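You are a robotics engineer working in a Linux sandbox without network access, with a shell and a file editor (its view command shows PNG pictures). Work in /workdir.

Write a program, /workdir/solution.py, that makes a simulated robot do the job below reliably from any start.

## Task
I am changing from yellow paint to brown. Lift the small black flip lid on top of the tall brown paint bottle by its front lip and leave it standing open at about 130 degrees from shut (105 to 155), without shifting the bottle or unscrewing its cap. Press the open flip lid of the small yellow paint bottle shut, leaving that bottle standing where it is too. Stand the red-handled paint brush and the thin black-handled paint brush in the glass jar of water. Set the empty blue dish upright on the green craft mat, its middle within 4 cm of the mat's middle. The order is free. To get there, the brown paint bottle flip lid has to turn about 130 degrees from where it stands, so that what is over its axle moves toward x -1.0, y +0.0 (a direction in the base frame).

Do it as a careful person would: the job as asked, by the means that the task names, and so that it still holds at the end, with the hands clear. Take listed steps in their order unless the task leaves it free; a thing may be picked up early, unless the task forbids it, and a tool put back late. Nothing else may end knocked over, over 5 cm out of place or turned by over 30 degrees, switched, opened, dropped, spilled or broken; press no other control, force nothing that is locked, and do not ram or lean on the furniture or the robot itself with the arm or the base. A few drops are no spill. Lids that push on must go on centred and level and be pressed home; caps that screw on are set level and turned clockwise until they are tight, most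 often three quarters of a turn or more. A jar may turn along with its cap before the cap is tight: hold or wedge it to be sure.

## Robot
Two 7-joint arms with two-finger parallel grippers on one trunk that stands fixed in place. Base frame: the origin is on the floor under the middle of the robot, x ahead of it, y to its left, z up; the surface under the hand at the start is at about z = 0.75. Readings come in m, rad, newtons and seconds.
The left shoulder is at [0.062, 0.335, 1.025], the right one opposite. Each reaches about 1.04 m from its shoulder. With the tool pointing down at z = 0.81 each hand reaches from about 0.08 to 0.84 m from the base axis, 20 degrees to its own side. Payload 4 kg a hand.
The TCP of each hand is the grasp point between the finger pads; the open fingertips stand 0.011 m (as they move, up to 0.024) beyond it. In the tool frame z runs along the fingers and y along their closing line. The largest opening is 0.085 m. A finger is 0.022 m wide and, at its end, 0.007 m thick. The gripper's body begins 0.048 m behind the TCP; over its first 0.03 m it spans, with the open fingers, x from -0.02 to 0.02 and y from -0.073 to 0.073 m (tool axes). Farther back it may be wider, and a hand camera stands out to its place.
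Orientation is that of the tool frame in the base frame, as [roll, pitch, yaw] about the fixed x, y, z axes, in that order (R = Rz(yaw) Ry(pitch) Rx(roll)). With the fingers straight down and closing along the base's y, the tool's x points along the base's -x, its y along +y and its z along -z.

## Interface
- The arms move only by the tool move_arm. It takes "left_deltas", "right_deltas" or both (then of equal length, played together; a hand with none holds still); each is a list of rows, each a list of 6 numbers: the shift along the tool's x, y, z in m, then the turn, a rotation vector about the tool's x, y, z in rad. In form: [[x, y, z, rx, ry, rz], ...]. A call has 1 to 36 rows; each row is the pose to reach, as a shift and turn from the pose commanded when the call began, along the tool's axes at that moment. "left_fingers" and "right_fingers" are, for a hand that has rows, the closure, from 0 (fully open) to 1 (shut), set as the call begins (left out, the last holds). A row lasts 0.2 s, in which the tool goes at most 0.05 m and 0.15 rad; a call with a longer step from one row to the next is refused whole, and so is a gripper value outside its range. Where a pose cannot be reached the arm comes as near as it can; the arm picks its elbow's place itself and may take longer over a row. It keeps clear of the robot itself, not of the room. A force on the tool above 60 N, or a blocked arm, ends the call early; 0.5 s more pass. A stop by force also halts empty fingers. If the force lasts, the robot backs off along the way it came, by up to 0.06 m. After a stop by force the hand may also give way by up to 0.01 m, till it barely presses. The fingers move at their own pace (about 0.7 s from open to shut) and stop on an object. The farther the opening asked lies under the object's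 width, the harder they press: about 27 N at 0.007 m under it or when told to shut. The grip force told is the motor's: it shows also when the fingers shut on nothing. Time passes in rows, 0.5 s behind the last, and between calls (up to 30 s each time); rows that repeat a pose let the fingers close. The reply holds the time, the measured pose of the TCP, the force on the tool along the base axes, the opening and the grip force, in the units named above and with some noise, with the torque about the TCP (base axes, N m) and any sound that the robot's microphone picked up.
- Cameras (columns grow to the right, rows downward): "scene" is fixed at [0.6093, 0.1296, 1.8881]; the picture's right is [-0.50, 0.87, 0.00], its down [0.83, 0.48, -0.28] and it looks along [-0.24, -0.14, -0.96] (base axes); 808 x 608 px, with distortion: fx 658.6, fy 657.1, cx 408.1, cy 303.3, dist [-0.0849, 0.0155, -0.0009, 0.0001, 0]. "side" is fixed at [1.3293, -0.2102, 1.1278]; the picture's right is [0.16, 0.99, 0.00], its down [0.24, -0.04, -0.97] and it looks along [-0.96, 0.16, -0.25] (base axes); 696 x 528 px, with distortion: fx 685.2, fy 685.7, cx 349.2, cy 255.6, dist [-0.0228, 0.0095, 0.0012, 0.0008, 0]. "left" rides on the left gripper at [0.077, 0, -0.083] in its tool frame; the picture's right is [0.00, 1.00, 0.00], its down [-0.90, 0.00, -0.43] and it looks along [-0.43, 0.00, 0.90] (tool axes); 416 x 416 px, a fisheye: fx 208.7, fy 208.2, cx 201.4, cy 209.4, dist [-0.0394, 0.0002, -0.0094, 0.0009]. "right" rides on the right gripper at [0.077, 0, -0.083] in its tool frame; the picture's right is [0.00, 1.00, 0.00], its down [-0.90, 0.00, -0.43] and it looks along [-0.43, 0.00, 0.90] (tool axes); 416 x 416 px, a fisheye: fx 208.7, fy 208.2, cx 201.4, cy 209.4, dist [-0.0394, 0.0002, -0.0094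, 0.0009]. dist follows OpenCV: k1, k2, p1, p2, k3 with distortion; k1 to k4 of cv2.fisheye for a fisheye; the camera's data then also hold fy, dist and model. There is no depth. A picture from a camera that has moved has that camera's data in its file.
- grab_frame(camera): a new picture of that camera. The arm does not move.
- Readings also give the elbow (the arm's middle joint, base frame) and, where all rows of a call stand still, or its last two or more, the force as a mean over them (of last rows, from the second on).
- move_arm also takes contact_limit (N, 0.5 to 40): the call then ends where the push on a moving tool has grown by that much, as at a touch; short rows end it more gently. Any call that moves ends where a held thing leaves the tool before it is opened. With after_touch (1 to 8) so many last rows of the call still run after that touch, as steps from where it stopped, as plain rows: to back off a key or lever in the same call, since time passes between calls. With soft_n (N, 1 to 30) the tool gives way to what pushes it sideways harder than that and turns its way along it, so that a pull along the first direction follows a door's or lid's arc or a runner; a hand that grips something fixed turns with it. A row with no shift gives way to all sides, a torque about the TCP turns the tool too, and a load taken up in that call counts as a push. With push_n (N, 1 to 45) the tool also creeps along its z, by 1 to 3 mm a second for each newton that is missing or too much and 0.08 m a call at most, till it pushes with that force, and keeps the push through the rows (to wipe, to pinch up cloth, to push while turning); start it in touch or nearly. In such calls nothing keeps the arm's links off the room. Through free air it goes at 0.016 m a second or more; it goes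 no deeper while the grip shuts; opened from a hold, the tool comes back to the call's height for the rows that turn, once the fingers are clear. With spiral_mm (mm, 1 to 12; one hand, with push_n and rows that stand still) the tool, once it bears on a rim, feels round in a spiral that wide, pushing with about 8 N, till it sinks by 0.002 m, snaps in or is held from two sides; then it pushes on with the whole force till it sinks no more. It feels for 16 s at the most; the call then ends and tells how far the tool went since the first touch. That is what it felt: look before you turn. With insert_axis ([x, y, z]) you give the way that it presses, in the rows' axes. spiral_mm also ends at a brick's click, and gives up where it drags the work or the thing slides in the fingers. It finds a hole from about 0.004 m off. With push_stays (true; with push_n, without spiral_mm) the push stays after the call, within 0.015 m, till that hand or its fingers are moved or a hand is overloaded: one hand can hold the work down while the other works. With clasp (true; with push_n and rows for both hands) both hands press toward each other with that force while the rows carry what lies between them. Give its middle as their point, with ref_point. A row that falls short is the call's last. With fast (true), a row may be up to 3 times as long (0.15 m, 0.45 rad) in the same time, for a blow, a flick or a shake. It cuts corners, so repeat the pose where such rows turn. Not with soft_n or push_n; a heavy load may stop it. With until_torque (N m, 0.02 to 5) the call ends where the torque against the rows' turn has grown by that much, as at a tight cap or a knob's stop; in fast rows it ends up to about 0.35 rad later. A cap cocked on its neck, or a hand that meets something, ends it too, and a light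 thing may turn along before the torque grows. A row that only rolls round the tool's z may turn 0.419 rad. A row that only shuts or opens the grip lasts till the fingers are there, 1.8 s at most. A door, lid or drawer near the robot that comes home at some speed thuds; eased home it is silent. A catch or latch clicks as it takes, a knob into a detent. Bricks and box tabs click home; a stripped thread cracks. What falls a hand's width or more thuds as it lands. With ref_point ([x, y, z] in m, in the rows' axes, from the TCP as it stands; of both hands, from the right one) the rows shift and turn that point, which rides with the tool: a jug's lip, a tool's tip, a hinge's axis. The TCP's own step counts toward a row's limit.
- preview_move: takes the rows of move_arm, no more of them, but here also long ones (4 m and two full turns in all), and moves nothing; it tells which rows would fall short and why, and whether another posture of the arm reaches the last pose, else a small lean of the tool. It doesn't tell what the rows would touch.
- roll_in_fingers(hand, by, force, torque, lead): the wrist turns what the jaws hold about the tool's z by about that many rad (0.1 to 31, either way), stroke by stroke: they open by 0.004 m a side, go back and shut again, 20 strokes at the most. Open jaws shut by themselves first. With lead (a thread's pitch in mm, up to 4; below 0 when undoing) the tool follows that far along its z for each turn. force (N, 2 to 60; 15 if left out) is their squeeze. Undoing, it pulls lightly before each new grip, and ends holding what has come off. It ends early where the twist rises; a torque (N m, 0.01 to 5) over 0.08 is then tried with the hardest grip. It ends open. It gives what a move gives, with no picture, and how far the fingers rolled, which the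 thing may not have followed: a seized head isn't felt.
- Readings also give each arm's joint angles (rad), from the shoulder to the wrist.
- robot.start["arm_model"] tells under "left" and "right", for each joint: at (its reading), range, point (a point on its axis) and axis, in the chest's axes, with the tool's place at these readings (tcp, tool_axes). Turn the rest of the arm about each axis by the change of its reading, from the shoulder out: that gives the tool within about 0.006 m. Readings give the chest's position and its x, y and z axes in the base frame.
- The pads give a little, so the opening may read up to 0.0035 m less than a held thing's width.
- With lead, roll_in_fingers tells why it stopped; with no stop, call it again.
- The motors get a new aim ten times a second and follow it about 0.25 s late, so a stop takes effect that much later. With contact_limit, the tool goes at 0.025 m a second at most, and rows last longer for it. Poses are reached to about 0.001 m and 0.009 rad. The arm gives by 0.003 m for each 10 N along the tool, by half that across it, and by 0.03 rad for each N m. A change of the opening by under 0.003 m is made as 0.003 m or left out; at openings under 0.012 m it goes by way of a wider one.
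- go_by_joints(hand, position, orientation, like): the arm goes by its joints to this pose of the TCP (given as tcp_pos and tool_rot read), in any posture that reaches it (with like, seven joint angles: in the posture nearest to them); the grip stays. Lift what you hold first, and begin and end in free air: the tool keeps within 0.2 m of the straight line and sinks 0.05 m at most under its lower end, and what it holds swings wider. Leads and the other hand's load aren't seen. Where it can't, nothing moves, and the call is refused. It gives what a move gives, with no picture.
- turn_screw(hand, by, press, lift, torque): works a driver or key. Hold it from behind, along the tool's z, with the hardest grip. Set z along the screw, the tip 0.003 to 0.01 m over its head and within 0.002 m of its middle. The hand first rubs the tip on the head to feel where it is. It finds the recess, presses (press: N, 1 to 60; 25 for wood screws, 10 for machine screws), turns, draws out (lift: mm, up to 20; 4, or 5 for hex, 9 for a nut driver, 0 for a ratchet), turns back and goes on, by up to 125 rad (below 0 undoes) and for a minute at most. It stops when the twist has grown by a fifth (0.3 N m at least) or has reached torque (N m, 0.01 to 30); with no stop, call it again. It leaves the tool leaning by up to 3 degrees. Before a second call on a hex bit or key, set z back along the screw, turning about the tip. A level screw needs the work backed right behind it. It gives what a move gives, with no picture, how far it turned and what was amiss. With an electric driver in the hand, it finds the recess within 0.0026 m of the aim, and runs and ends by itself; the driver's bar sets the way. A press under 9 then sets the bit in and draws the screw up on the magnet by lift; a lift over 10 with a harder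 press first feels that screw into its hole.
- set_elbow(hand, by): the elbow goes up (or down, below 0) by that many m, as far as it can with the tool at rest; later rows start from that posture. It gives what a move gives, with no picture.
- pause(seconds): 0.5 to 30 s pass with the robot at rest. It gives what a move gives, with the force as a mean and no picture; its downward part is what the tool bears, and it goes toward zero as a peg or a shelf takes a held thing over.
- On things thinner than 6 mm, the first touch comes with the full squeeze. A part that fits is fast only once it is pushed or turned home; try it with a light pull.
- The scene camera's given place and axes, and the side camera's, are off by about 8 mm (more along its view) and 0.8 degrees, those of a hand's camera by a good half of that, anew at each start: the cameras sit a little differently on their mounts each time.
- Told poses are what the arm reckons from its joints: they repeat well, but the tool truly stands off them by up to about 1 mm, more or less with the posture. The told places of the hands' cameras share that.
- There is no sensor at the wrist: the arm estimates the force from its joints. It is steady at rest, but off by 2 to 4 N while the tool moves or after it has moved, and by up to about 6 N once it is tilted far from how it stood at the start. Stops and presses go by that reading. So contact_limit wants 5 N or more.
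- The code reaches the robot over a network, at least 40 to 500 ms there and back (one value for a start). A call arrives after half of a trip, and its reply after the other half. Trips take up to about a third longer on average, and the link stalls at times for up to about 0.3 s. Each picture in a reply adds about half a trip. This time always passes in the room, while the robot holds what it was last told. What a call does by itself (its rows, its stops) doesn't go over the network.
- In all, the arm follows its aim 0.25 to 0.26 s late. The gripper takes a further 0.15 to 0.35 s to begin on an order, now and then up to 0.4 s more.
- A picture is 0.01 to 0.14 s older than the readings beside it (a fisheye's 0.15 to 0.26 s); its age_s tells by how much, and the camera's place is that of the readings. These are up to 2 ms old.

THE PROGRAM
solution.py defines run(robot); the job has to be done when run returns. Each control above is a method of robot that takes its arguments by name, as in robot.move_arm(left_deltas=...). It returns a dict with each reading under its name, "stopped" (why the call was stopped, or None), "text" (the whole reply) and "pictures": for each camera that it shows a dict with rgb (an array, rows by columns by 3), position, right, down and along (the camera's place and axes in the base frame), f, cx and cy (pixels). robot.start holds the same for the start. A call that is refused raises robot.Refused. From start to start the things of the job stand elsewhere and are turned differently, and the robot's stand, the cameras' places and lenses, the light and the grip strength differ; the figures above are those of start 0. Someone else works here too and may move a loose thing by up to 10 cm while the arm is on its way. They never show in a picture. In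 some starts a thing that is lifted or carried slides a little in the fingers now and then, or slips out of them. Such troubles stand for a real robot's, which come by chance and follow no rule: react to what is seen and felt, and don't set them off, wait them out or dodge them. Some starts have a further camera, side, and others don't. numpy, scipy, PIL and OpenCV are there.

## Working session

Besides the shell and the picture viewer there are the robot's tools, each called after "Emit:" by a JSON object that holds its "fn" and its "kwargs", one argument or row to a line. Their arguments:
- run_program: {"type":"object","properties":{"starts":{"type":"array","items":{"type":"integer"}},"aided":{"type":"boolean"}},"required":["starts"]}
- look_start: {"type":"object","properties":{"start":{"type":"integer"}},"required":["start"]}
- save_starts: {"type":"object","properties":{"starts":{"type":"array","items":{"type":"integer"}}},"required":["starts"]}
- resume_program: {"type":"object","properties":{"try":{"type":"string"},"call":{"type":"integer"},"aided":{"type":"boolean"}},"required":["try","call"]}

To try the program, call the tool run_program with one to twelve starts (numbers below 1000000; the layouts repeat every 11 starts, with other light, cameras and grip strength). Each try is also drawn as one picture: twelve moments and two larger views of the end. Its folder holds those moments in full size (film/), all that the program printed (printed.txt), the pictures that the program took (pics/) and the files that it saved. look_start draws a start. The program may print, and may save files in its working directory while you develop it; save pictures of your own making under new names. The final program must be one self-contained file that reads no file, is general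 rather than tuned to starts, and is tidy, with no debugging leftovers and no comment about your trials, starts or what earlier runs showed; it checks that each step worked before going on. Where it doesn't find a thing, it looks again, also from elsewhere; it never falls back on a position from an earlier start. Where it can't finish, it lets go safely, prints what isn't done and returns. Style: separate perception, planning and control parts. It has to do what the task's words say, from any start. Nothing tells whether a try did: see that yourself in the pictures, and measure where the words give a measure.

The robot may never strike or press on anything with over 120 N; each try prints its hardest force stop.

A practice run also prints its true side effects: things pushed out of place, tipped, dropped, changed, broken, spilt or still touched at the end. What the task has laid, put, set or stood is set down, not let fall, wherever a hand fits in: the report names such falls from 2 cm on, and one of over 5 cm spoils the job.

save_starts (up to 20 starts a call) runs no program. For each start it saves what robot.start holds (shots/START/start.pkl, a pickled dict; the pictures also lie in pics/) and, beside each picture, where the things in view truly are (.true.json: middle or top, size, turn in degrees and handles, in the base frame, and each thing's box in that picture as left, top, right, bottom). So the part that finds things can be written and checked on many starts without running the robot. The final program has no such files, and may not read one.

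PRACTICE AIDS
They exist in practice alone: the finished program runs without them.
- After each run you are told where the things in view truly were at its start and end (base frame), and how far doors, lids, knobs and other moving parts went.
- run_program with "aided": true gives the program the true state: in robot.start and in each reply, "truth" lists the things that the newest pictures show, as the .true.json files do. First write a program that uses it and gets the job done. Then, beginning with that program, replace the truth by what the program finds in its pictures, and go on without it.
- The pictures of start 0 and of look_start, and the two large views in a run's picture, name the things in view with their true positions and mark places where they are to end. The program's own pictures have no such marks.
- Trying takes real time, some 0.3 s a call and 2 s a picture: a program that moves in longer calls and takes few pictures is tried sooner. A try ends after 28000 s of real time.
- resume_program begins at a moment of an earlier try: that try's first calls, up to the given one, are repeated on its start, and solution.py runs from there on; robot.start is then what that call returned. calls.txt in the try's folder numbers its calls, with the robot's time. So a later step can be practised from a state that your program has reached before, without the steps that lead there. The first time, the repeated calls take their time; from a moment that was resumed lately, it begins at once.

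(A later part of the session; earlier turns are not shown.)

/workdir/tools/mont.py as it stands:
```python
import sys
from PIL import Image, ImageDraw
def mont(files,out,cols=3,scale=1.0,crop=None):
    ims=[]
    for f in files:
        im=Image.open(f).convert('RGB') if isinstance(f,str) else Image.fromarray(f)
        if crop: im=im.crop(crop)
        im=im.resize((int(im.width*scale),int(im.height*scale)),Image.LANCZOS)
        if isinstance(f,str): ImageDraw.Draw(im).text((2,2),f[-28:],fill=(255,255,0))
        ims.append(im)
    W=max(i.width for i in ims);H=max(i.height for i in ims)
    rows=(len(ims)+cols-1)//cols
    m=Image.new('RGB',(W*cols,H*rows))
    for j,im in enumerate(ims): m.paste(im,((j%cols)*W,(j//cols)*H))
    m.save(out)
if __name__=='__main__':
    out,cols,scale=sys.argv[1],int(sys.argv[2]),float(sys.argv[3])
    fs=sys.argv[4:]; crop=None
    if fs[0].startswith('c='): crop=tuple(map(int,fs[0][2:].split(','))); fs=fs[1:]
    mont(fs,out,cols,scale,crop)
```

Emit:
{"fn": "run_program", "kwargs": {
  "starts": [22,25,30],
  "aided": true
}}

```text
start 22: the program ran to its end; ended at 60 s after 77 calls; force stops 0; side effects: none; picture: runs/009_start22/film.png
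truly, at the start (base frame, m): brown paint bottle flip lid middle [0.537, 0.101, 0.9], turned to -0.0 degrees (shut 0.0, open 165.0); flat paint brush middle [0.564, -0.275, 0.754], turned -180.0 degrees; brush water jar middle [0.41, -0.329, 0.797], turned 6.0 degrees; round paint brush middle [0.679, -0.275, 0.754], turned -179.0 degrees; blue mixing dish middle [0.505, -0.245, 0.764], turned 90.0 degrees; green craft mat middle [0.403, 0.301, 0.751], turned 145.0 degrees; yellow paint bottle flip lid middle [0.403, -0.203, 0.855], turned to 100.0 degrees (shut 0.0, open 165.0); brown paint bottle cap middle [0.537, 0.101, 0.889], turned 90.0 degrees; white paint bottle flip lid middle [0.391, -0.245, 0.846], turned to -0.0 degrees (shut 0.0, open 165.0); white paint bottle cap middle [0.39, -0.245, 0.835], turned 75.0 degrees; decoupage glue bottle flip lid middle [0.596, 0.11, 0.842], turned to -0.0 degrees (shut 0.0, open 165.0); brown paint bottle middle [0.537, 0.101, 0.821], turned 90.0 degrees; decoupage glue bottle cap middle [0.595, 0.11, 0.832], turned 98.0 degrees; yellow paint bottle cap middle [0.42, -0.2, 0.835], turned 100.0 degrees; loaded glue stick middle [0.237, 0.011, 0.881], slid to 0.0 (shut 0.0, open 0.055); craft heat tool middle [0.489, -0.511, 0.776], turned 82.0 degrees
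truly, at the end (base frame, m): brown paint bottle flip lid middle [0.537, 0.101, 0.9], turned to -0.0 degrees (shut 0.0, open 165.0); flat paint brush middle [0.564, -0.275, 0.754], turned -180.0 degrees; brush water jar middle [0.41, -0.329, 0.797], turned 6.0 degrees; round paint brush middle [0.679, -0.275, 0.754], turned -179.0 degrees; blue mixing dish middle [0.505, -0.245, 0.764], turned 90.0 degrees; green craft mat middle [0.403, 0.301, 0.751], turned 145.0 degrees; yellow paint bottle flip lid middle [0.403, -0.203, 0.855], turned to 100.0 degrees (shut 0.0, open 165.0); heat tool plug middle [0.312, -0.448, 0.789], turned 90.0 degrees; glue gun plug middle [0.312, -0.352, 0.789], turned 90.0 degrees; craft heat tool middle [0.489, -0.511, 0.776], turned 82.0 degrees; white paint bottle flip lid middle [0.391, -0.245, 0.846], turned to -0.0 degrees (shut 0.0, open 165.0); white paint bottle cap middle [0.39, -0.245, 0.835], turned 75.0 degrees
truly, parts that move: brown paint bottle flip lid turns from 0 (shut) to 165 (open) degrees: -0 at the start, -0 to -0 on the way, -0 at the end; yellow paint bottle flip lid turns from 0 (shut) to 165 (open) degrees: 100 at the start, 100 to 100 on the way, 100 at the end; white paint bottle flip lid turns from 0 (shut) to 165 (open) degrees: -0 at the start, -0 to -0 on the way, -0 at the end; decoupage glue bottle flip lid turns from 0 (shut) to 165 (open) degrees: -0 at the start, -0 to -0 on the way, -0 at the end; loaded glue stick slides from 0 (shut) to 55 (open) mm: 0 at the start, 0 to 0 on the way, 0 at the end

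start 25: the program ran to its end; ended at 91 s after 77 calls; force stops 0; side effects: none; picture: runs/009_start25/film.png
truly, at the start (base frame, m): brown paint bottle flip lid middle [0.637, 0.101, 0.9], turned to -0.0 degrees (shut 0.0, open 165.0); flat paint brush middle [0.664, -0.275, 0.754], turned -180.0 degrees; brush water jar middle [0.546, -0.336, 0.797], turned -179.0 degrees; round paint brush middle [0.779, -0.275, 0.754], turned -179.0 degrees; blue mixing dish middle [0.605, -0.245, 0.764], turned 90.0 degrees; green craft mat middle [0.503, 0.301, 0.751], turned 145.0 degrees; yellow paint bottle flip lid middle [0.503, -0.203, 0.855], turned to 100.0 degrees (shut 0.0, open 165.0); white paint bottle flip lid middle [0.491, -0.245, 0.846], turned to -0.0 degrees (shut 0.0, open 165.0); white paint bottle cap middle [0.49, -0.245, 0.835], turned 75.0 degrees; yellow paint bottle cap middle [0.52, -0.2, 0.835], turned 100.0 degrees; glue gun plug middle [0.412, -0.352, 0.789], turned 90.0 degrees; white paint bottle middle [0.49, -0.245, 0.794], turned 75.0 degrees; heat tool plug middle [0.412, -0.448, 0.789], turned 90.0 degrees; yellow paint bottle middle [0.52, -0.2, 0.794], turned 100.0 degrees; craft heat tool middle [0.589, -0.511, 0.776], turned 82.0 degrees; loaded glue stick middle [0.337, 0.011, 0.881], slid to 0.0 (shut 0.0, open 0.055)
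truly, at the end (base frame, m): brown paint bottle flip lid middle [0.637, 0.101, 0.9], turned to -0.0 degrees (shut 0.0, open 165.0); flat paint brush middle [0.664, -0.275, 0.754], turned -180.0 degrees; brush water jar middle [0.546, -0.336, 0.797], turned -179.0 degrees; round paint brush middle [0.779, -0.275, 0.754], turned -179.0 degrees; blue mixing dish middle [0.605, -0.245, 0.764], turned 90.0 degrees; green craft mat middle [0.503, 0.301, 0.751], turned 145.0 degrees; yellow paint bottle flip lid middle [0.503, -0.203, 0.855], turned to 100.0 degrees (shut 0.0, open 165.0); heat tool plug middle [0.412, -0.448, 0.789], turned 90.0 degrees; glue gun plug middle [0.412, -0.352, 0.789], turned 90.0 degrees
truly, parts that move: brown paint bottle flip lid turns from 0 (shut) to 165 (open) degrees: -0 at the start, -0 to -0 on the way, -0 at the end; yellow paint bottle flip lid turns from 0 (shut) to 165 (open) degrees: 100 at the start, 100 to 100 on the way, 100 at the end; white paint bottle flip lid turns from 0 (shut) to 165 (open) degrees: -0 at the start, -0 to -0 on the way, -0 at the end; loaded glue stick slides from 0 (shut) to 55 (open) mm: 0 at the start, 0 to 0 on the way, 0 at the end; glue gun trigger turns from 0 (shut) to 20 (open) degrees: -0 at the start, -0 to -0 on the way, -0 at the end; decoupage glue bottle flip lid turns from 0 (shut) to 165 (open) degrees: -0 at the start, -0 to -0 on the way, -0 at the end; heat tool switch slides from 0 (shut) to 6 (open) mm: 0 at the start, 0 to 0 on the way, 0 at the end

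start 30: the program ran to its end; ended at 89 s after 77 calls; force stops 0; side effects: none; picture: runs/009_start30/film.png
truly, at the start (base frame, m): brown paint bottle flip lid middle [0.587, 0.051, 0.9], turned to -0.0 degrees (shut 0.0, open 165.0); flat paint brush middle [0.614, -0.325, 0.754], turned -180.0 degrees; brush water jar middle [0.475, -0.385, 0.797], turned 90.0 degrees; round paint brush middle [0.729, -0.325, 0.754], turned -179.0 degrees; blue mixing dish middle [0.555, -0.295, 0.764], turned 90.0 degrees; green craft mat middle [0.453, 0.251, 0.751], turned 145.0 degrees; yellow paint bottle flip lid middle [0.453, -0.253, 0.855], turned to 100.0 degrees (shut 0.0, open 165.0); white paint bottle flip lid middle [0.441, -0.295, 0.846], turned to -0.0 degrees (shut 0.0, open 165.0); white paint bottle cap middle [0.44, -0.295, 0.835], turned 75.0 degrees; yellow paint bottle cap middle [0.47, -0.25, 0.835], turned 100.0 degrees; brown paint bottle cap middle [0.587, 0.051, 0.889], turned 90.0 degrees; white paint bottle middle [0.44, -0.295, 0.794], turned 75.0 degrees; glue gun plug middle [0.362, -0.402, 0.789], turned 90.0 degrees; yellow paint bottle middle [0.47, -0.25, 0.794], turned 100.0 degrees; loaded glue stick middle [0.287, -0.039, 0.881], slid to 0.0 (shut 0.0, open 0.055); heat tool plug middle [0.362, -0.498, 0.789], turned 90.0 degrees
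truly, at the end (base frame, m): brown paint bottle flip lid middle [0.587, 0.051, 0.9], turned to -0.0 degrees (shut 0.0, open 165.0); flat paint brush middle [0.614, -0.325, 0.754], turned -180.0 degrees; brush water jar middle [0.475, -0.385, 0.797], turned 90.0 degrees; round paint brush middle [0.729, -0.325, 0.754], turned -179.0 degrees; blue mixing dish middle [0.555, -0.349, 0.764], turned 90.0 degrees; green craft mat middle [0.453, 0.251, 0.751], turned 145.0 degrees; yellow paint bottle flip lid middle [0.453, -0.253, 0.855], turned to 100.0 degrees (shut 0.0, open 165.0); heat tool plug middle [0.362, -0.498, 0.789], turned 90.0 degrees; glue gun plug middle [0.362, -0.402, 0.789], turned 90.0 degrees; white paint bottle flip lid middle [0.441, -0.295, 0.846], turned to -0.0 degrees (shut 0.0, open 165.0); white paint bottle cap middle [0.44, -0.295, 0.835], turned 75.0 degrees; craft heat tool middle [0.539, -0.561, 0.776], turned 82.0 degrees; white paint bottle middle [0.44, -0.295, 0.794], turned 75.0 degrees
truly, parts that move: brown paint bottle flip lid turns from 0 (shut) to 165 (open) degrees: -0 at the start, -0 to -0 on the way, -0 at the end; yellow paint bottle flip lid turns from 0 (shut) to 165 (open) degrees: 100 at the start, 100 to 100 on the way, 100 at the end; white paint bottle flip lid turns from 0 (shut) to 165 (open) degrees: -0 at the start, -0 to -0 on the way, -0 at the end; loaded glue stick slides from 0 (shut) to 55 (open) mm: 0 at the start, 0 to 0 on the way, 0 at the end; decoupage glue bottle flip lid turns from 0 (shut) to 165 (open) degrees: -0 at the start, -0 to -0 on the way, -0 at the end; glue gun trigger turns from 0 (shut) to 20 (open) degrees: -0 at the start, -0 to -0 on the way, -0 at the end; heat tool switch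 slides from 0 (shut) to 6 (open) mm: 0 at the start, 0 to 0 on the way, 0 at the end
```

```bash
cd /workdir; cat runs/009_start25/log.txt | cut -c1-900; python3 - <<'E'
import pickle,sys; sys.path.insert(0,'tools')
from mont import mont
d=pickle.load(open('runs/009_start30/data.pkl','rb'))
mont([s['rgb'] for s in d['shots'] if s['tag']=='survey'],'view/m.png',4,1.0)
mont([s['rgb'] for s in d['shots'] if s['tag']!='survey'],'view/m2.png',5,0.9)
E
```

```text
right [ 0.25 -0.55  1.1 ] err [-1.2  0.1  0.1] 0.003 q [1.086, -0.709, 1.035, 1.759, 0.602, 1.758, 2.044] elbow 1.3478 
left [0.42  0.45  1.042] err [-0.3 -0.3  0.1] 0.002 q [0.052, 0.065, 0.464, 1.831, -0.11, 1.094, -2.693] elbow 1.445 
left [0.42  0.15  1.042] err [-0.7 -0.8 -0.8] 0.002 q [1.501, 0.904, 2.039, 1.775, -0.89, 1.642, -2.625] elbow 1.28 
left [0.534 0.334 1.027] err [-0.4  0.3 -1.2] 0.002 q [0.723, 0.988, 1.826, 1.429, -1.004, 1.859, -3.058] elbow 1.251 
left [0.5   0.096 1.05 ] err [ 29.9 216.2 -22.2] 0.757 q [0.728, 1.154, 2.068, 1.447, -1.157, 2.051, -3.056] elbow 1.1899 OUT
time: 14.3
left_tcp_pos: [0.5299, 0.3121, 1.0276]
left_tool_rot: [3.134, 0.024, -2.292]
left_force: [2.4, 0.6, -0.8]
left_torque: [-0.05, 0.38, -0.15]
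left_grip_width: 0.0853
left_grip_force: 0.0
left_joint angles: [0.728, 1.154, 2.068, 1.447, -1.157, 2.051, -3.056]
left_elbow: [0.3588, 0.0839, 1.1899]
left hand out of reach, approached as far as the arm can: row 1 (row 1: joint 6, 7 at its end (1 is at the shoulder); short by 0.018 m and 0.07 rad)
right_tcp_pos: [0.249, -0.5498, 1.1002]
right_tool_rot: [-3.14, -0.002, 2.096]
right_force: [-1.0, 0.6, -1.0]
right_torque: [-0.24, -0.06, -0.13]
right_grip_width: 0.0853
right_grip_force: 0.1
right_joint angles: [1.087, -0.707, 1.035, 1.759, 0.602, 1.758, 2.044]
right_elbow: [-0.0579, -0.572, 1.3478]
left joints allow a turn about the tool's z of: [6.283, 0.0]
chest position: [0.0001, -0.0001, 1.0248]
chest axes: [[1.0, 0.0, 0.0], [0.0, 1.0, 0.0], [0.0, 0.0, 1.0]]
left [0.626 0.174 1.027] err [-95.7 137.8   0.9] 1.498 q [0.733, 1.155, 2.073, 1.454, -1.157, 2.046, -3.061] elbow 1.1898 OUT
time: 15.7
left_tcp_pos: [0.5299, 0.3122, 1.0279]
left_tool_rot: [3.138, 0.032, -2.283]
left_force: [2.7, 0.6, 0.2]
left_torque: [0.06, 0.43, -0.1]
left_grip_width: 0.0853
left_grip_force: 0.1
left_joint angles: [0.733, 1.155, 2.073, 1.454, -1.157, 2.046, -3.061]
left_elbow: [0.358, 0.0821, 1.1898]
left hand out of reach, approached as far as the arm can: row 1 (row 1: joint 6, 7 at its end (1 is at the shoulder); short by 0.016 m and 0.14 rad)
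right_tcp_pos: [0.2491, -0.5496, 1.1002]
right_tool_rot: [-3.14, -0.002, 2.098]
right_force: [-1.0, 0.6, -0.8]
right_torque: [-0.25, -0.06, -0.14]
right_grip_width: 0.0853
right_grip_force: 0.0
right_joint angles: [1.087, -0.707, 1.035, 1.759, 0.602, 1.758, 2.044]
right_elbow: [-0.0579, -0.572, 1.3478]
left joints allow a turn about the tool's z of: [6.283, 0.0]
chest position: [0.0001, -0.0001, 1.0248]
chest axes: [[1.0, 0.0, 0.0], [0.0, 1.0, 0.0], [0.0, 0.0, 1.0]]
left [0.636 0.34  1.034] err [-107.3  -26.8   -7.1] 2.283 q [0.733, 1.155, 2.073, 1.459, -1.155, 2.044, -3.058] elbow 1.1898 OUT
time: 16.9
left_tcp_pos: [0.5288, 0.3132, 1.0269]
left_tool_rot: [3.138, 0.032, -2.283]
left_force: [2.0, -0.3, 0.5]
left_torque: [0.05, 0.31, -0.06]
left_grip_width: 0.0853
left_grip_force: 0.0
left_joint angles: [0.733, 1.155, 2.073, 1.459, -1.155, 2.044, -3.058]
left_elbow: [0.358, 0.0821, 1.1898]
left hand out of reach, approached as far as the arm can: row 1 (row 1: joint 6, 7 at its end (1 is at the shoulder); short by 0.007 m and 0.122 rad)
right_tcp_pos: [0.2491, -0.5496, 1.1002]
right_tool_rot: [-3.14, -0.002, 2.098]
right_force: [-1.0, 0.7, -0.8]
right_torque: [-0.26, -0.06, -0.13]
right_grip_width: 0.0853
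right_grip_force: 0.1
right_joint angles: [1.087, -0.707, 1.035, 1.759, 0.602, 1.758, 2.044]
right_elbow: [-0.0579, -0.572, 1.3478]
left joints allow a turn about the tool's z of: [6.283, 0.0]
chest position: [0.0001, -0.0001, 1.0248]
chest axes: [[1.0, 0.0, 0.0], [0.0, 1.0, 0.0], [0.0, 0.0, 1.0]]
left [0.482 0.432 1.05 ] err [  46.3 -118.   -23.4] 3.059 q [0.733, 1.155, 2.073, 1.463, -1.155, 2.042, -3.061] elbow 1.1891 OUT
time: 18.2
left_tcp_pos: [0.5285, 0.3142, 1.0264]
left_tool_rot: [3.138, 0.031, -2.274]
left_force: [1.2, -0.3, 0.1]
left_torque: [0.1, 0.2, -0.06]
left_grip_width: 0.0853
left_grip_force: 0.0
left_joint angles: [0.733, 1.155, 2.073, 1.463, -1.155, 2.042, -3.061]
left_elbow: [0.358, 0.0821, 1.1891]
left hand out of reach, approached as far as the arm can: row 1 (row 1: joint 6, 7 at its end (1 is at the shoulder); short by 0.005 m and 0.14 rad)
right_tcp_pos: [0.2491, -0.5496, 1.1002]
right_tool_rot: [-3.14, -0.002, 2.098]
right_force: [-0.9, 0.7, -0.8]
right_torque: [-0.26, -0.04, -0.15]
right_grip_width: 0.0853
right_grip_force: 0.0
right_joint angles: [1.087, -0.707, 1.035, 1.759, 0.602, 1.758, 2.044]
right_elbow: [-0.0579, -0.572, 1.3478]
left joints allow a turn about the tool's z of: [6.283, 0.0]
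chest position: [0.0001, -0.0001, 1.0248]
chest axes: [[1.0, 0.0, 0.0], [0.0, 1.0, 0.0], [0.0, 0.0, 1.0]]
left [0.45  0.338 1.01 ] err [ 77.4 -23.3  16.8] 1.932 q [0.731, 1.155, 2.075, 1.464, -1.154, 2.042, -3.067] elbow 1.1891 OUT
time: 19.5
left_tcp_pos: [0.5277, 0.3148, 1.0267]
left_tool_rot: [3.138, 0.032, -2.266]
left_force: [1.4, 0.1, 0.4]
left_torque: [-0.11, 0.24, -0.06]
left_grip_width: 0.0853
left_grip_force: 0.0
left_joint angles: [0.731, 1.155, 2.075, 1.464, -1.154, 2.042, -3.067]
left_elbow: [0.358, 0.0821, 1.1891]
left hand out of reach, approached as far as the arm can: row 1 (row 1: joint 6, 7 at its end (1 is at the shoulder); short by 0.005 m and 0.14 rad)
right_tcp_pos: [0.2491, -0.5496, 1.1002]
right_tool_rot: [-3.14, -0.002, 2.098]
right_force: [-1.1, 0.8, -0.8]
right_torque: [-0.27, -0.07, -0.15]
right_grip_width: 0.0853
right_grip_force: 0.0
right_joint angles: [1.087, -0.707, 1.035, 1.759, 0.602, 1.758, 2.044]
right_elbow: [-0.0579, -0.572, 1.3478]
left joints allow a turn about the tool's z of: [6.283, 0.0]
chest position: [0.0001, -0.0001, 1.0248]
chest axes: [[1.0, 0.0, 0.0], [0.0, 1.0, 0.0], [0.0, 0.0, 1.0]]
left [0.637 0.178 0.962] err [-110.3  136.1   63.2] 0.696 q [0.735, 1.157, 2.075, 1.47, -1.154, 2.04, -3.067] elbow 1.1891 OUT
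time: 20.8
left_tcp_pos: [0.5267, 0.3141, 1.0252]
left_tool_rot: [3.138, 0.032, -2.266]
left_force: [0.9, 0.3, 1.0]
left_torque: [0.01, 0.18, -0.03]
left_grip_width: 0.0853
left_grip_force: 0.0
left_joint angles: [0.735, 1.157, 2.075, 1.47, -1.154, 2.04, -3.067]
left_elbow: [0.3572, 0.0811, 1.1891]
left hand out of reach, approached as far as the arm can: row 1 (row 1: joint 6, 7 at its end (1 is at the shoulder); short by 0.037 m and 0.14 rad)
right_tcp_pos: [0.2491, -0.5496, 1.1002]
right_tool_rot: [-3.14, -0.002, 2.098]
right_force: [-1.1, 0.7, -0.9]
right_torque: [-0.26, -0.08, -0.15]
right_grip_width: 0.0853
right_grip_force: 0.1
right_joint angles: [1.087, -0.707, 1.035, 1.759, 0.602, 1.758, 2.044]
right_elbow: [-0.0579, -0.572, 1.3478]
left joints allow a turn about the tool's z of: [6.283, 0.0]
chest position: [0.0001, -0.0001, 1.0248]
chest axes: [[1.0, 0.0, 0.0], [0.0, 1.0, 0.0], [0.0, 0.0, 1.0]]
left [0.717 0.138 0.962] err [-189.7  176.3   62.6] 0.695 q [0.728, 1.168, 2.087, 1.475, -1.168, 2.053, -3.058] elbow 1.1848 OUT
time: 22.1
left_tcp_pos: [0.5273, 0.3143, 1.0246]
left_tool_rot: [-3.138, 0.029, -2.265]
left_force: [0.9, 1.1, 0.0]
left_torque: [0.03, 0.14, -0.04]
left_grip_width: 0.0853
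left_grip_force: 0.0
left_joint angles: [0.728, 1.168, 2.087, 1.475, -1.168, 2.053, -3.058]
left_elbow: [0.36, 0.0821, 1.1848]
left hand out of reach, approached as far as the arm can: row 1 (row 1: joint 6, 7 at its end (1 is at the shoulder); short by 0.044 m and 0.122 rad)
right_tcp_pos: [0.2491, -0.5497, 1.1002]
right_tool_rot: [-3.14, -0.002, 2.097]
right_force: [-1.2, 0.5, -1.0]
right_torque: [-0.22, -0.08, -0.14]
right_grip_width: 0.0853
right_grip_force: 0.1
right_joint angles: [1.087, -0.707, 1.035, 1.759, 0.602, 1.758, 2.044]
right_elbow: [-0.0579, -0.572, 1.3478]
left joints allow a turn about the tool's z of: [6.283, 0.0]
chest position: [0.0001, -0.0001, 1.0248]
chest axes: [[1.0, 0.0, 0.0], [0.0, 1.0, 0.0], [0.0, 0.0, 1.0]]
left [0.557 0.138 0.962] err [-30.2 175.7  62.8] 0.695 q [0.731, 1.166, 2.087, 1.478, -1.168, 2.053, -3.058] elbow 1.185 OUT
time: 23.4
left_tcp_pos: [0.5268, 0.3137, 1.0248]
left_tool_rot: [-3.136, 0.029, -2.265]
left_force: [1.7, 0.9, -0.4]
left_torque: [-0.16, 0.3, -0.03]
left_grip_width: 0.0853
left_grip_force: 0.0
left_joint angles: [0.731, 1.166, 2.087, 1.478, -1.168, 2.053, -3.058]
left_elbow: [0.36, 0.081, 1.185]
left hand out of reach, approached as far as the arm can: row 1 (row 1: joint 6, 7 at its end (1 is at the shoulder); short by 0.037 m and 0.14 rad)
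right_tcp_pos: [0.2491, -0.5496, 1.1002]
right_tool_rot: [-3.14, -0.002, 2.098]
right_force: [-1.1, 0.6, -0.7]
right_torque: [-0.25, -0.06, -0.13]
right_grip_width: 0.0853
right_grip_force: 0.1
right_joint angles: [1.087, -0.707, 1.035, 1.759, 0.602, 1.758, 2.044]
right_elbow: [-0.0579, -0.572, 1.3478]
left joints allow a turn about the tool's z of: [6.283, 0.0]
chest position: [0.0001, -0.0001, 1.0248]
chest axes: [[1.0, 0.0, 0.0], [0.0, 1.0, 0.0], [0.0, 0.0, 1.0]]
left [0.25 0.55 1.1 ] err [ 0.3 -1.4 -0.1] 0.005 q [0.468, 0.585, 2.131, 1.766, -0.494, 1.695, -2.512] elbow 1.3729 
right [ 0.42  -0.45   1.042] err [-0.2  0.   0.2] 0.005 q [1.721, -0.843, 1.169, 1.838, 0.86, 1.536, 2.524] elbow 1.309 
right [ 0.42  -0.15   1.042] err [-0.8 -0.1  0.2] 0.003 q [2.553, -0.503, 1.548, 1.777, 0.674, 1.325, 2.005] elbow 1.396 
right [ 0.534 -0.334  1.027] err [-0.4 -1.  -0.1] 0.003 q [2.412, -0.682, 1.876, 1.422, 0.644, 1.499, 1.847] elbow 1.3551 
right [ 0.5   -0.096  1.05 ] err [  5.1 -31.2  -2.4] 0.103 q [3.06, -0.895, 1.639, 1.222, 1.018, 1.936, 0.524] elbow 1.2932 OUT
time: 38.6
left_tcp_pos: [0.2503, 0.5486, 1.0999]
left_tool_rot: [-3.138, 0.003, -2.091]
left_force: [0.7, 0.2, 0.9]
left_torque: [-0.17, 0.03, 0.02]
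left_grip_width: 0.0853
left_grip_force: 0.1
left_joint angles: [0.468, 0.583, 2.133, 1.766, -0.494, 1.695, -2.51]
left_elbow: [0.2781, 0.2371, 1.3729]
right_tcp_pos: [0.5051, -0.1271, 1.0474]
right_tool_rot: [-3.134, 0.225, 1.669]
right_force: [-0.2, 0.8, -1.8]
right_torque: [-0.37, -0.02, -0.07]
right_grip_width: 0.0853
right_grip_force: 0.1
right_joint angles: [3.06, -0.895, 1.639, 1.222, 1.018, 1.936, 0.524]
right_elbow: [0.3851, -0.3449, 1.2932]
right hand out of reach, approached as far as the arm can: row 6 (row 6: joint 1 at its end (1 is at the shoulder); short by 0.032 m and 0.105 rad)
right joints allow a turn about the tool's z of: [3.491, -2.618]
chest position: [0.0001, -0.0001, 1.0248]
chest axes: [[1.0, 0.0, 0.0], [0.0, 1.0, 0.0], [0.0, 0.0, 1.0]]
right [ 0.626 -0.174  1.027] err [ 0.1 -0.7 -1.1] 0.004 q [2.953, -0.956, 1.826, 0.922, 0.932, 1.758, 0.068] elbow 1.2721 
right [ 0.636 -0.34   1.034] err [-1.5 -1.7  0.4] 0.007 q [2.728, -0.944, 1.93, 0.813, 0.85, 1.848, -0.368] elbow 1.2758 
right [ 0.482 -0.432  1.05 ] err [-2.1  0.3 -0.2] 0.006 q [2.182, -0.709, 1.934, 1.288, 0.442, 1.71, -0.96] elbow 1.3478 
right [ 0.45  -0.338  1.01 ] err [-1.3  0.3  0.5] 0.008 q [1.847, -0.642, 1.353, 1.969, 0.737, 1.133, -0.375] elbow 1.365 
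right [ 0.52  -0.277  0.962] err [-0.6  0.1 -0.3] 0.006 q [2.48, -0.976, 1.552, 1.599, 0.974, 1.576, 0.627] elbow 1.2661 
right [ 0.6   -0.237  0.962] err [-1.2 -0.6 -0.1] 0.008 q [2.709, -1.042, 1.663, 1.269, 1.038, 1.651, 0.737] elbow 1.243 
right [ 0.44  -0.237  0.962] err [-1.2  0.1  0.6] 0.006 q [2.457, -0.88, 1.477, 1.836, 0.881, 1.477, 0.417] elbow 1.298 
right [ 0.546 -0.413  0.962] err [-1.7 -0.3 -0.4] 0.006 q [2.255, -1.045, 1.525, 1.496, 1.049, 1.653, 0.925] elbow 1.241 
right [ 0.626 -0.373  0.962] err [-1.9 -0.2 -0.1] 0.008 q [2.503, -1.091, 1.625, 1.185, 1.105, 1.707, 1.004] elbow 1.225 
right [ 0.466 -0.373  0.962] err [-1.9 -0.6  0.4] 0.005 q [2.155, -0.976, 1.417, 1.789, 0.96, 1.574, 0.717] elbow 1.2659 
right [ 0.605 -0.322  0.962] err [-1.1 -0.5 -0.3] 0.006 q [2.543, -1.066, 1.611, 1.285, 1.075, 1.676, 0.866] elbow 1.233 
right [ 0.685 -0.282  0.962] err [-1.4 -0.3 -0.1] 0.005 q [2.805, -1.134, 1.703, 0.869, 1.152, 1.756, 1.026] elbow 1.2091 
right [ 0.525 -0.282  0.962] err [-0.8 -0.5  0. ] 0.004 q [2.471, -0.99, 1.539, 1.588, 0.99, 1.588, 0.634] elbow 1.261 
right [ 0.664 -0.302  0.962] err [-1.1 -0.9 -0.5] 0.006 q [2.714, -1.114, 1.682, 0.997, 1.124, 1.73, 0.99] elbow 1.2159 
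right [ 0.604 -0.382  0.962] err [-1.9 -0.8  0.1] 0.003 q [2.431, -1.07, 1.606, 1.285, 1.08, 1.677, 0.974] elbow 1.2328 
right [ 0.664 -0.305  0.9  ] err [-1.6 -0.8  0.1] 0.004 q [2.674, -1.185, 1.712, 1.119, 1.164, 1.62, 0.934] elbow 1.189 
right [ 0.664 -0.305  0.83 ] err [-1.4 -1.4  0.3] 0.004 q [2.656, -1.274, 1.759, 1.206, 1.227, 1.508, 0.885] elbow 1.1541 
right [ 0.664 -0.305  0.96 ] err [-1.3 -0.4  0. ] 0.003 q [2.705, -1.112, 1.688, 1.005, 1.122, 1.721, 0.99] elbow 1.2171 
right [ 0.7   -0.302  0.962] err [-0.9 -0.9 -0.5] 0.004 q [2.815, -1.147, 1.726, 0.773, 1.164, 1.772, 1.112] elbow 1.2039 
right [ 0.7   -0.382  0.962] err [-1.5 -1.4  0.1] 0.005 q [2.693, -1.152, 1.716, 0.766, 1.176, 1.777, 1.239] elbow 1.2021 
right [ 0.76  -0.305  0.9  ] err [-1.7 -1.4 -0.7] 0.004 q [2.985, -1.288, 1.794, 0.396, 1.26, 1.749, 1.332] elbow 1.1481 
right [ 0.76  -0.305  0.83 ] err [-1.5 -1.5 -0.9] 0.004 q [2.913, -1.367, 1.796, 0.576, 1.272, 1.623, 1.234] elbow 1.117 
right [ 0.7   -0.305  0.96 ] err [-1.3 -1.   0.2] 0.003 q [2.806, -1.152, 1.714, 0.784, 1.175, 1.77, 1.11] elbow 1.202 
{'stopped': None, 'text': 'right hand would fall short: row 2, 3, 4 (row 2: joint 1 at its end (1 is at the shoulder); short by 0.162 m and 0.0 rad; another posture of the arm reaches the last pose)', 'right hand would fall short': 'row 2, 3, 4 (row 2: joint 1 at its end (1 is at the shoulder); short by 0.162 m and 0.0 rad; another posture of the arm reaches the last pose)', 'pictures': {}}
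{'stopped': None, 'text': 'every row is in reach', 'every row is in reach': '', 'pictures': {}}
right [ 0.25 -0.55  1.1 ] err [-2.7  1.4  0.9] 0.005 q [1.194, -0.817, 0.953, 1.759, 0.668, 1.866, 1.888] elbow 1.3159 
```

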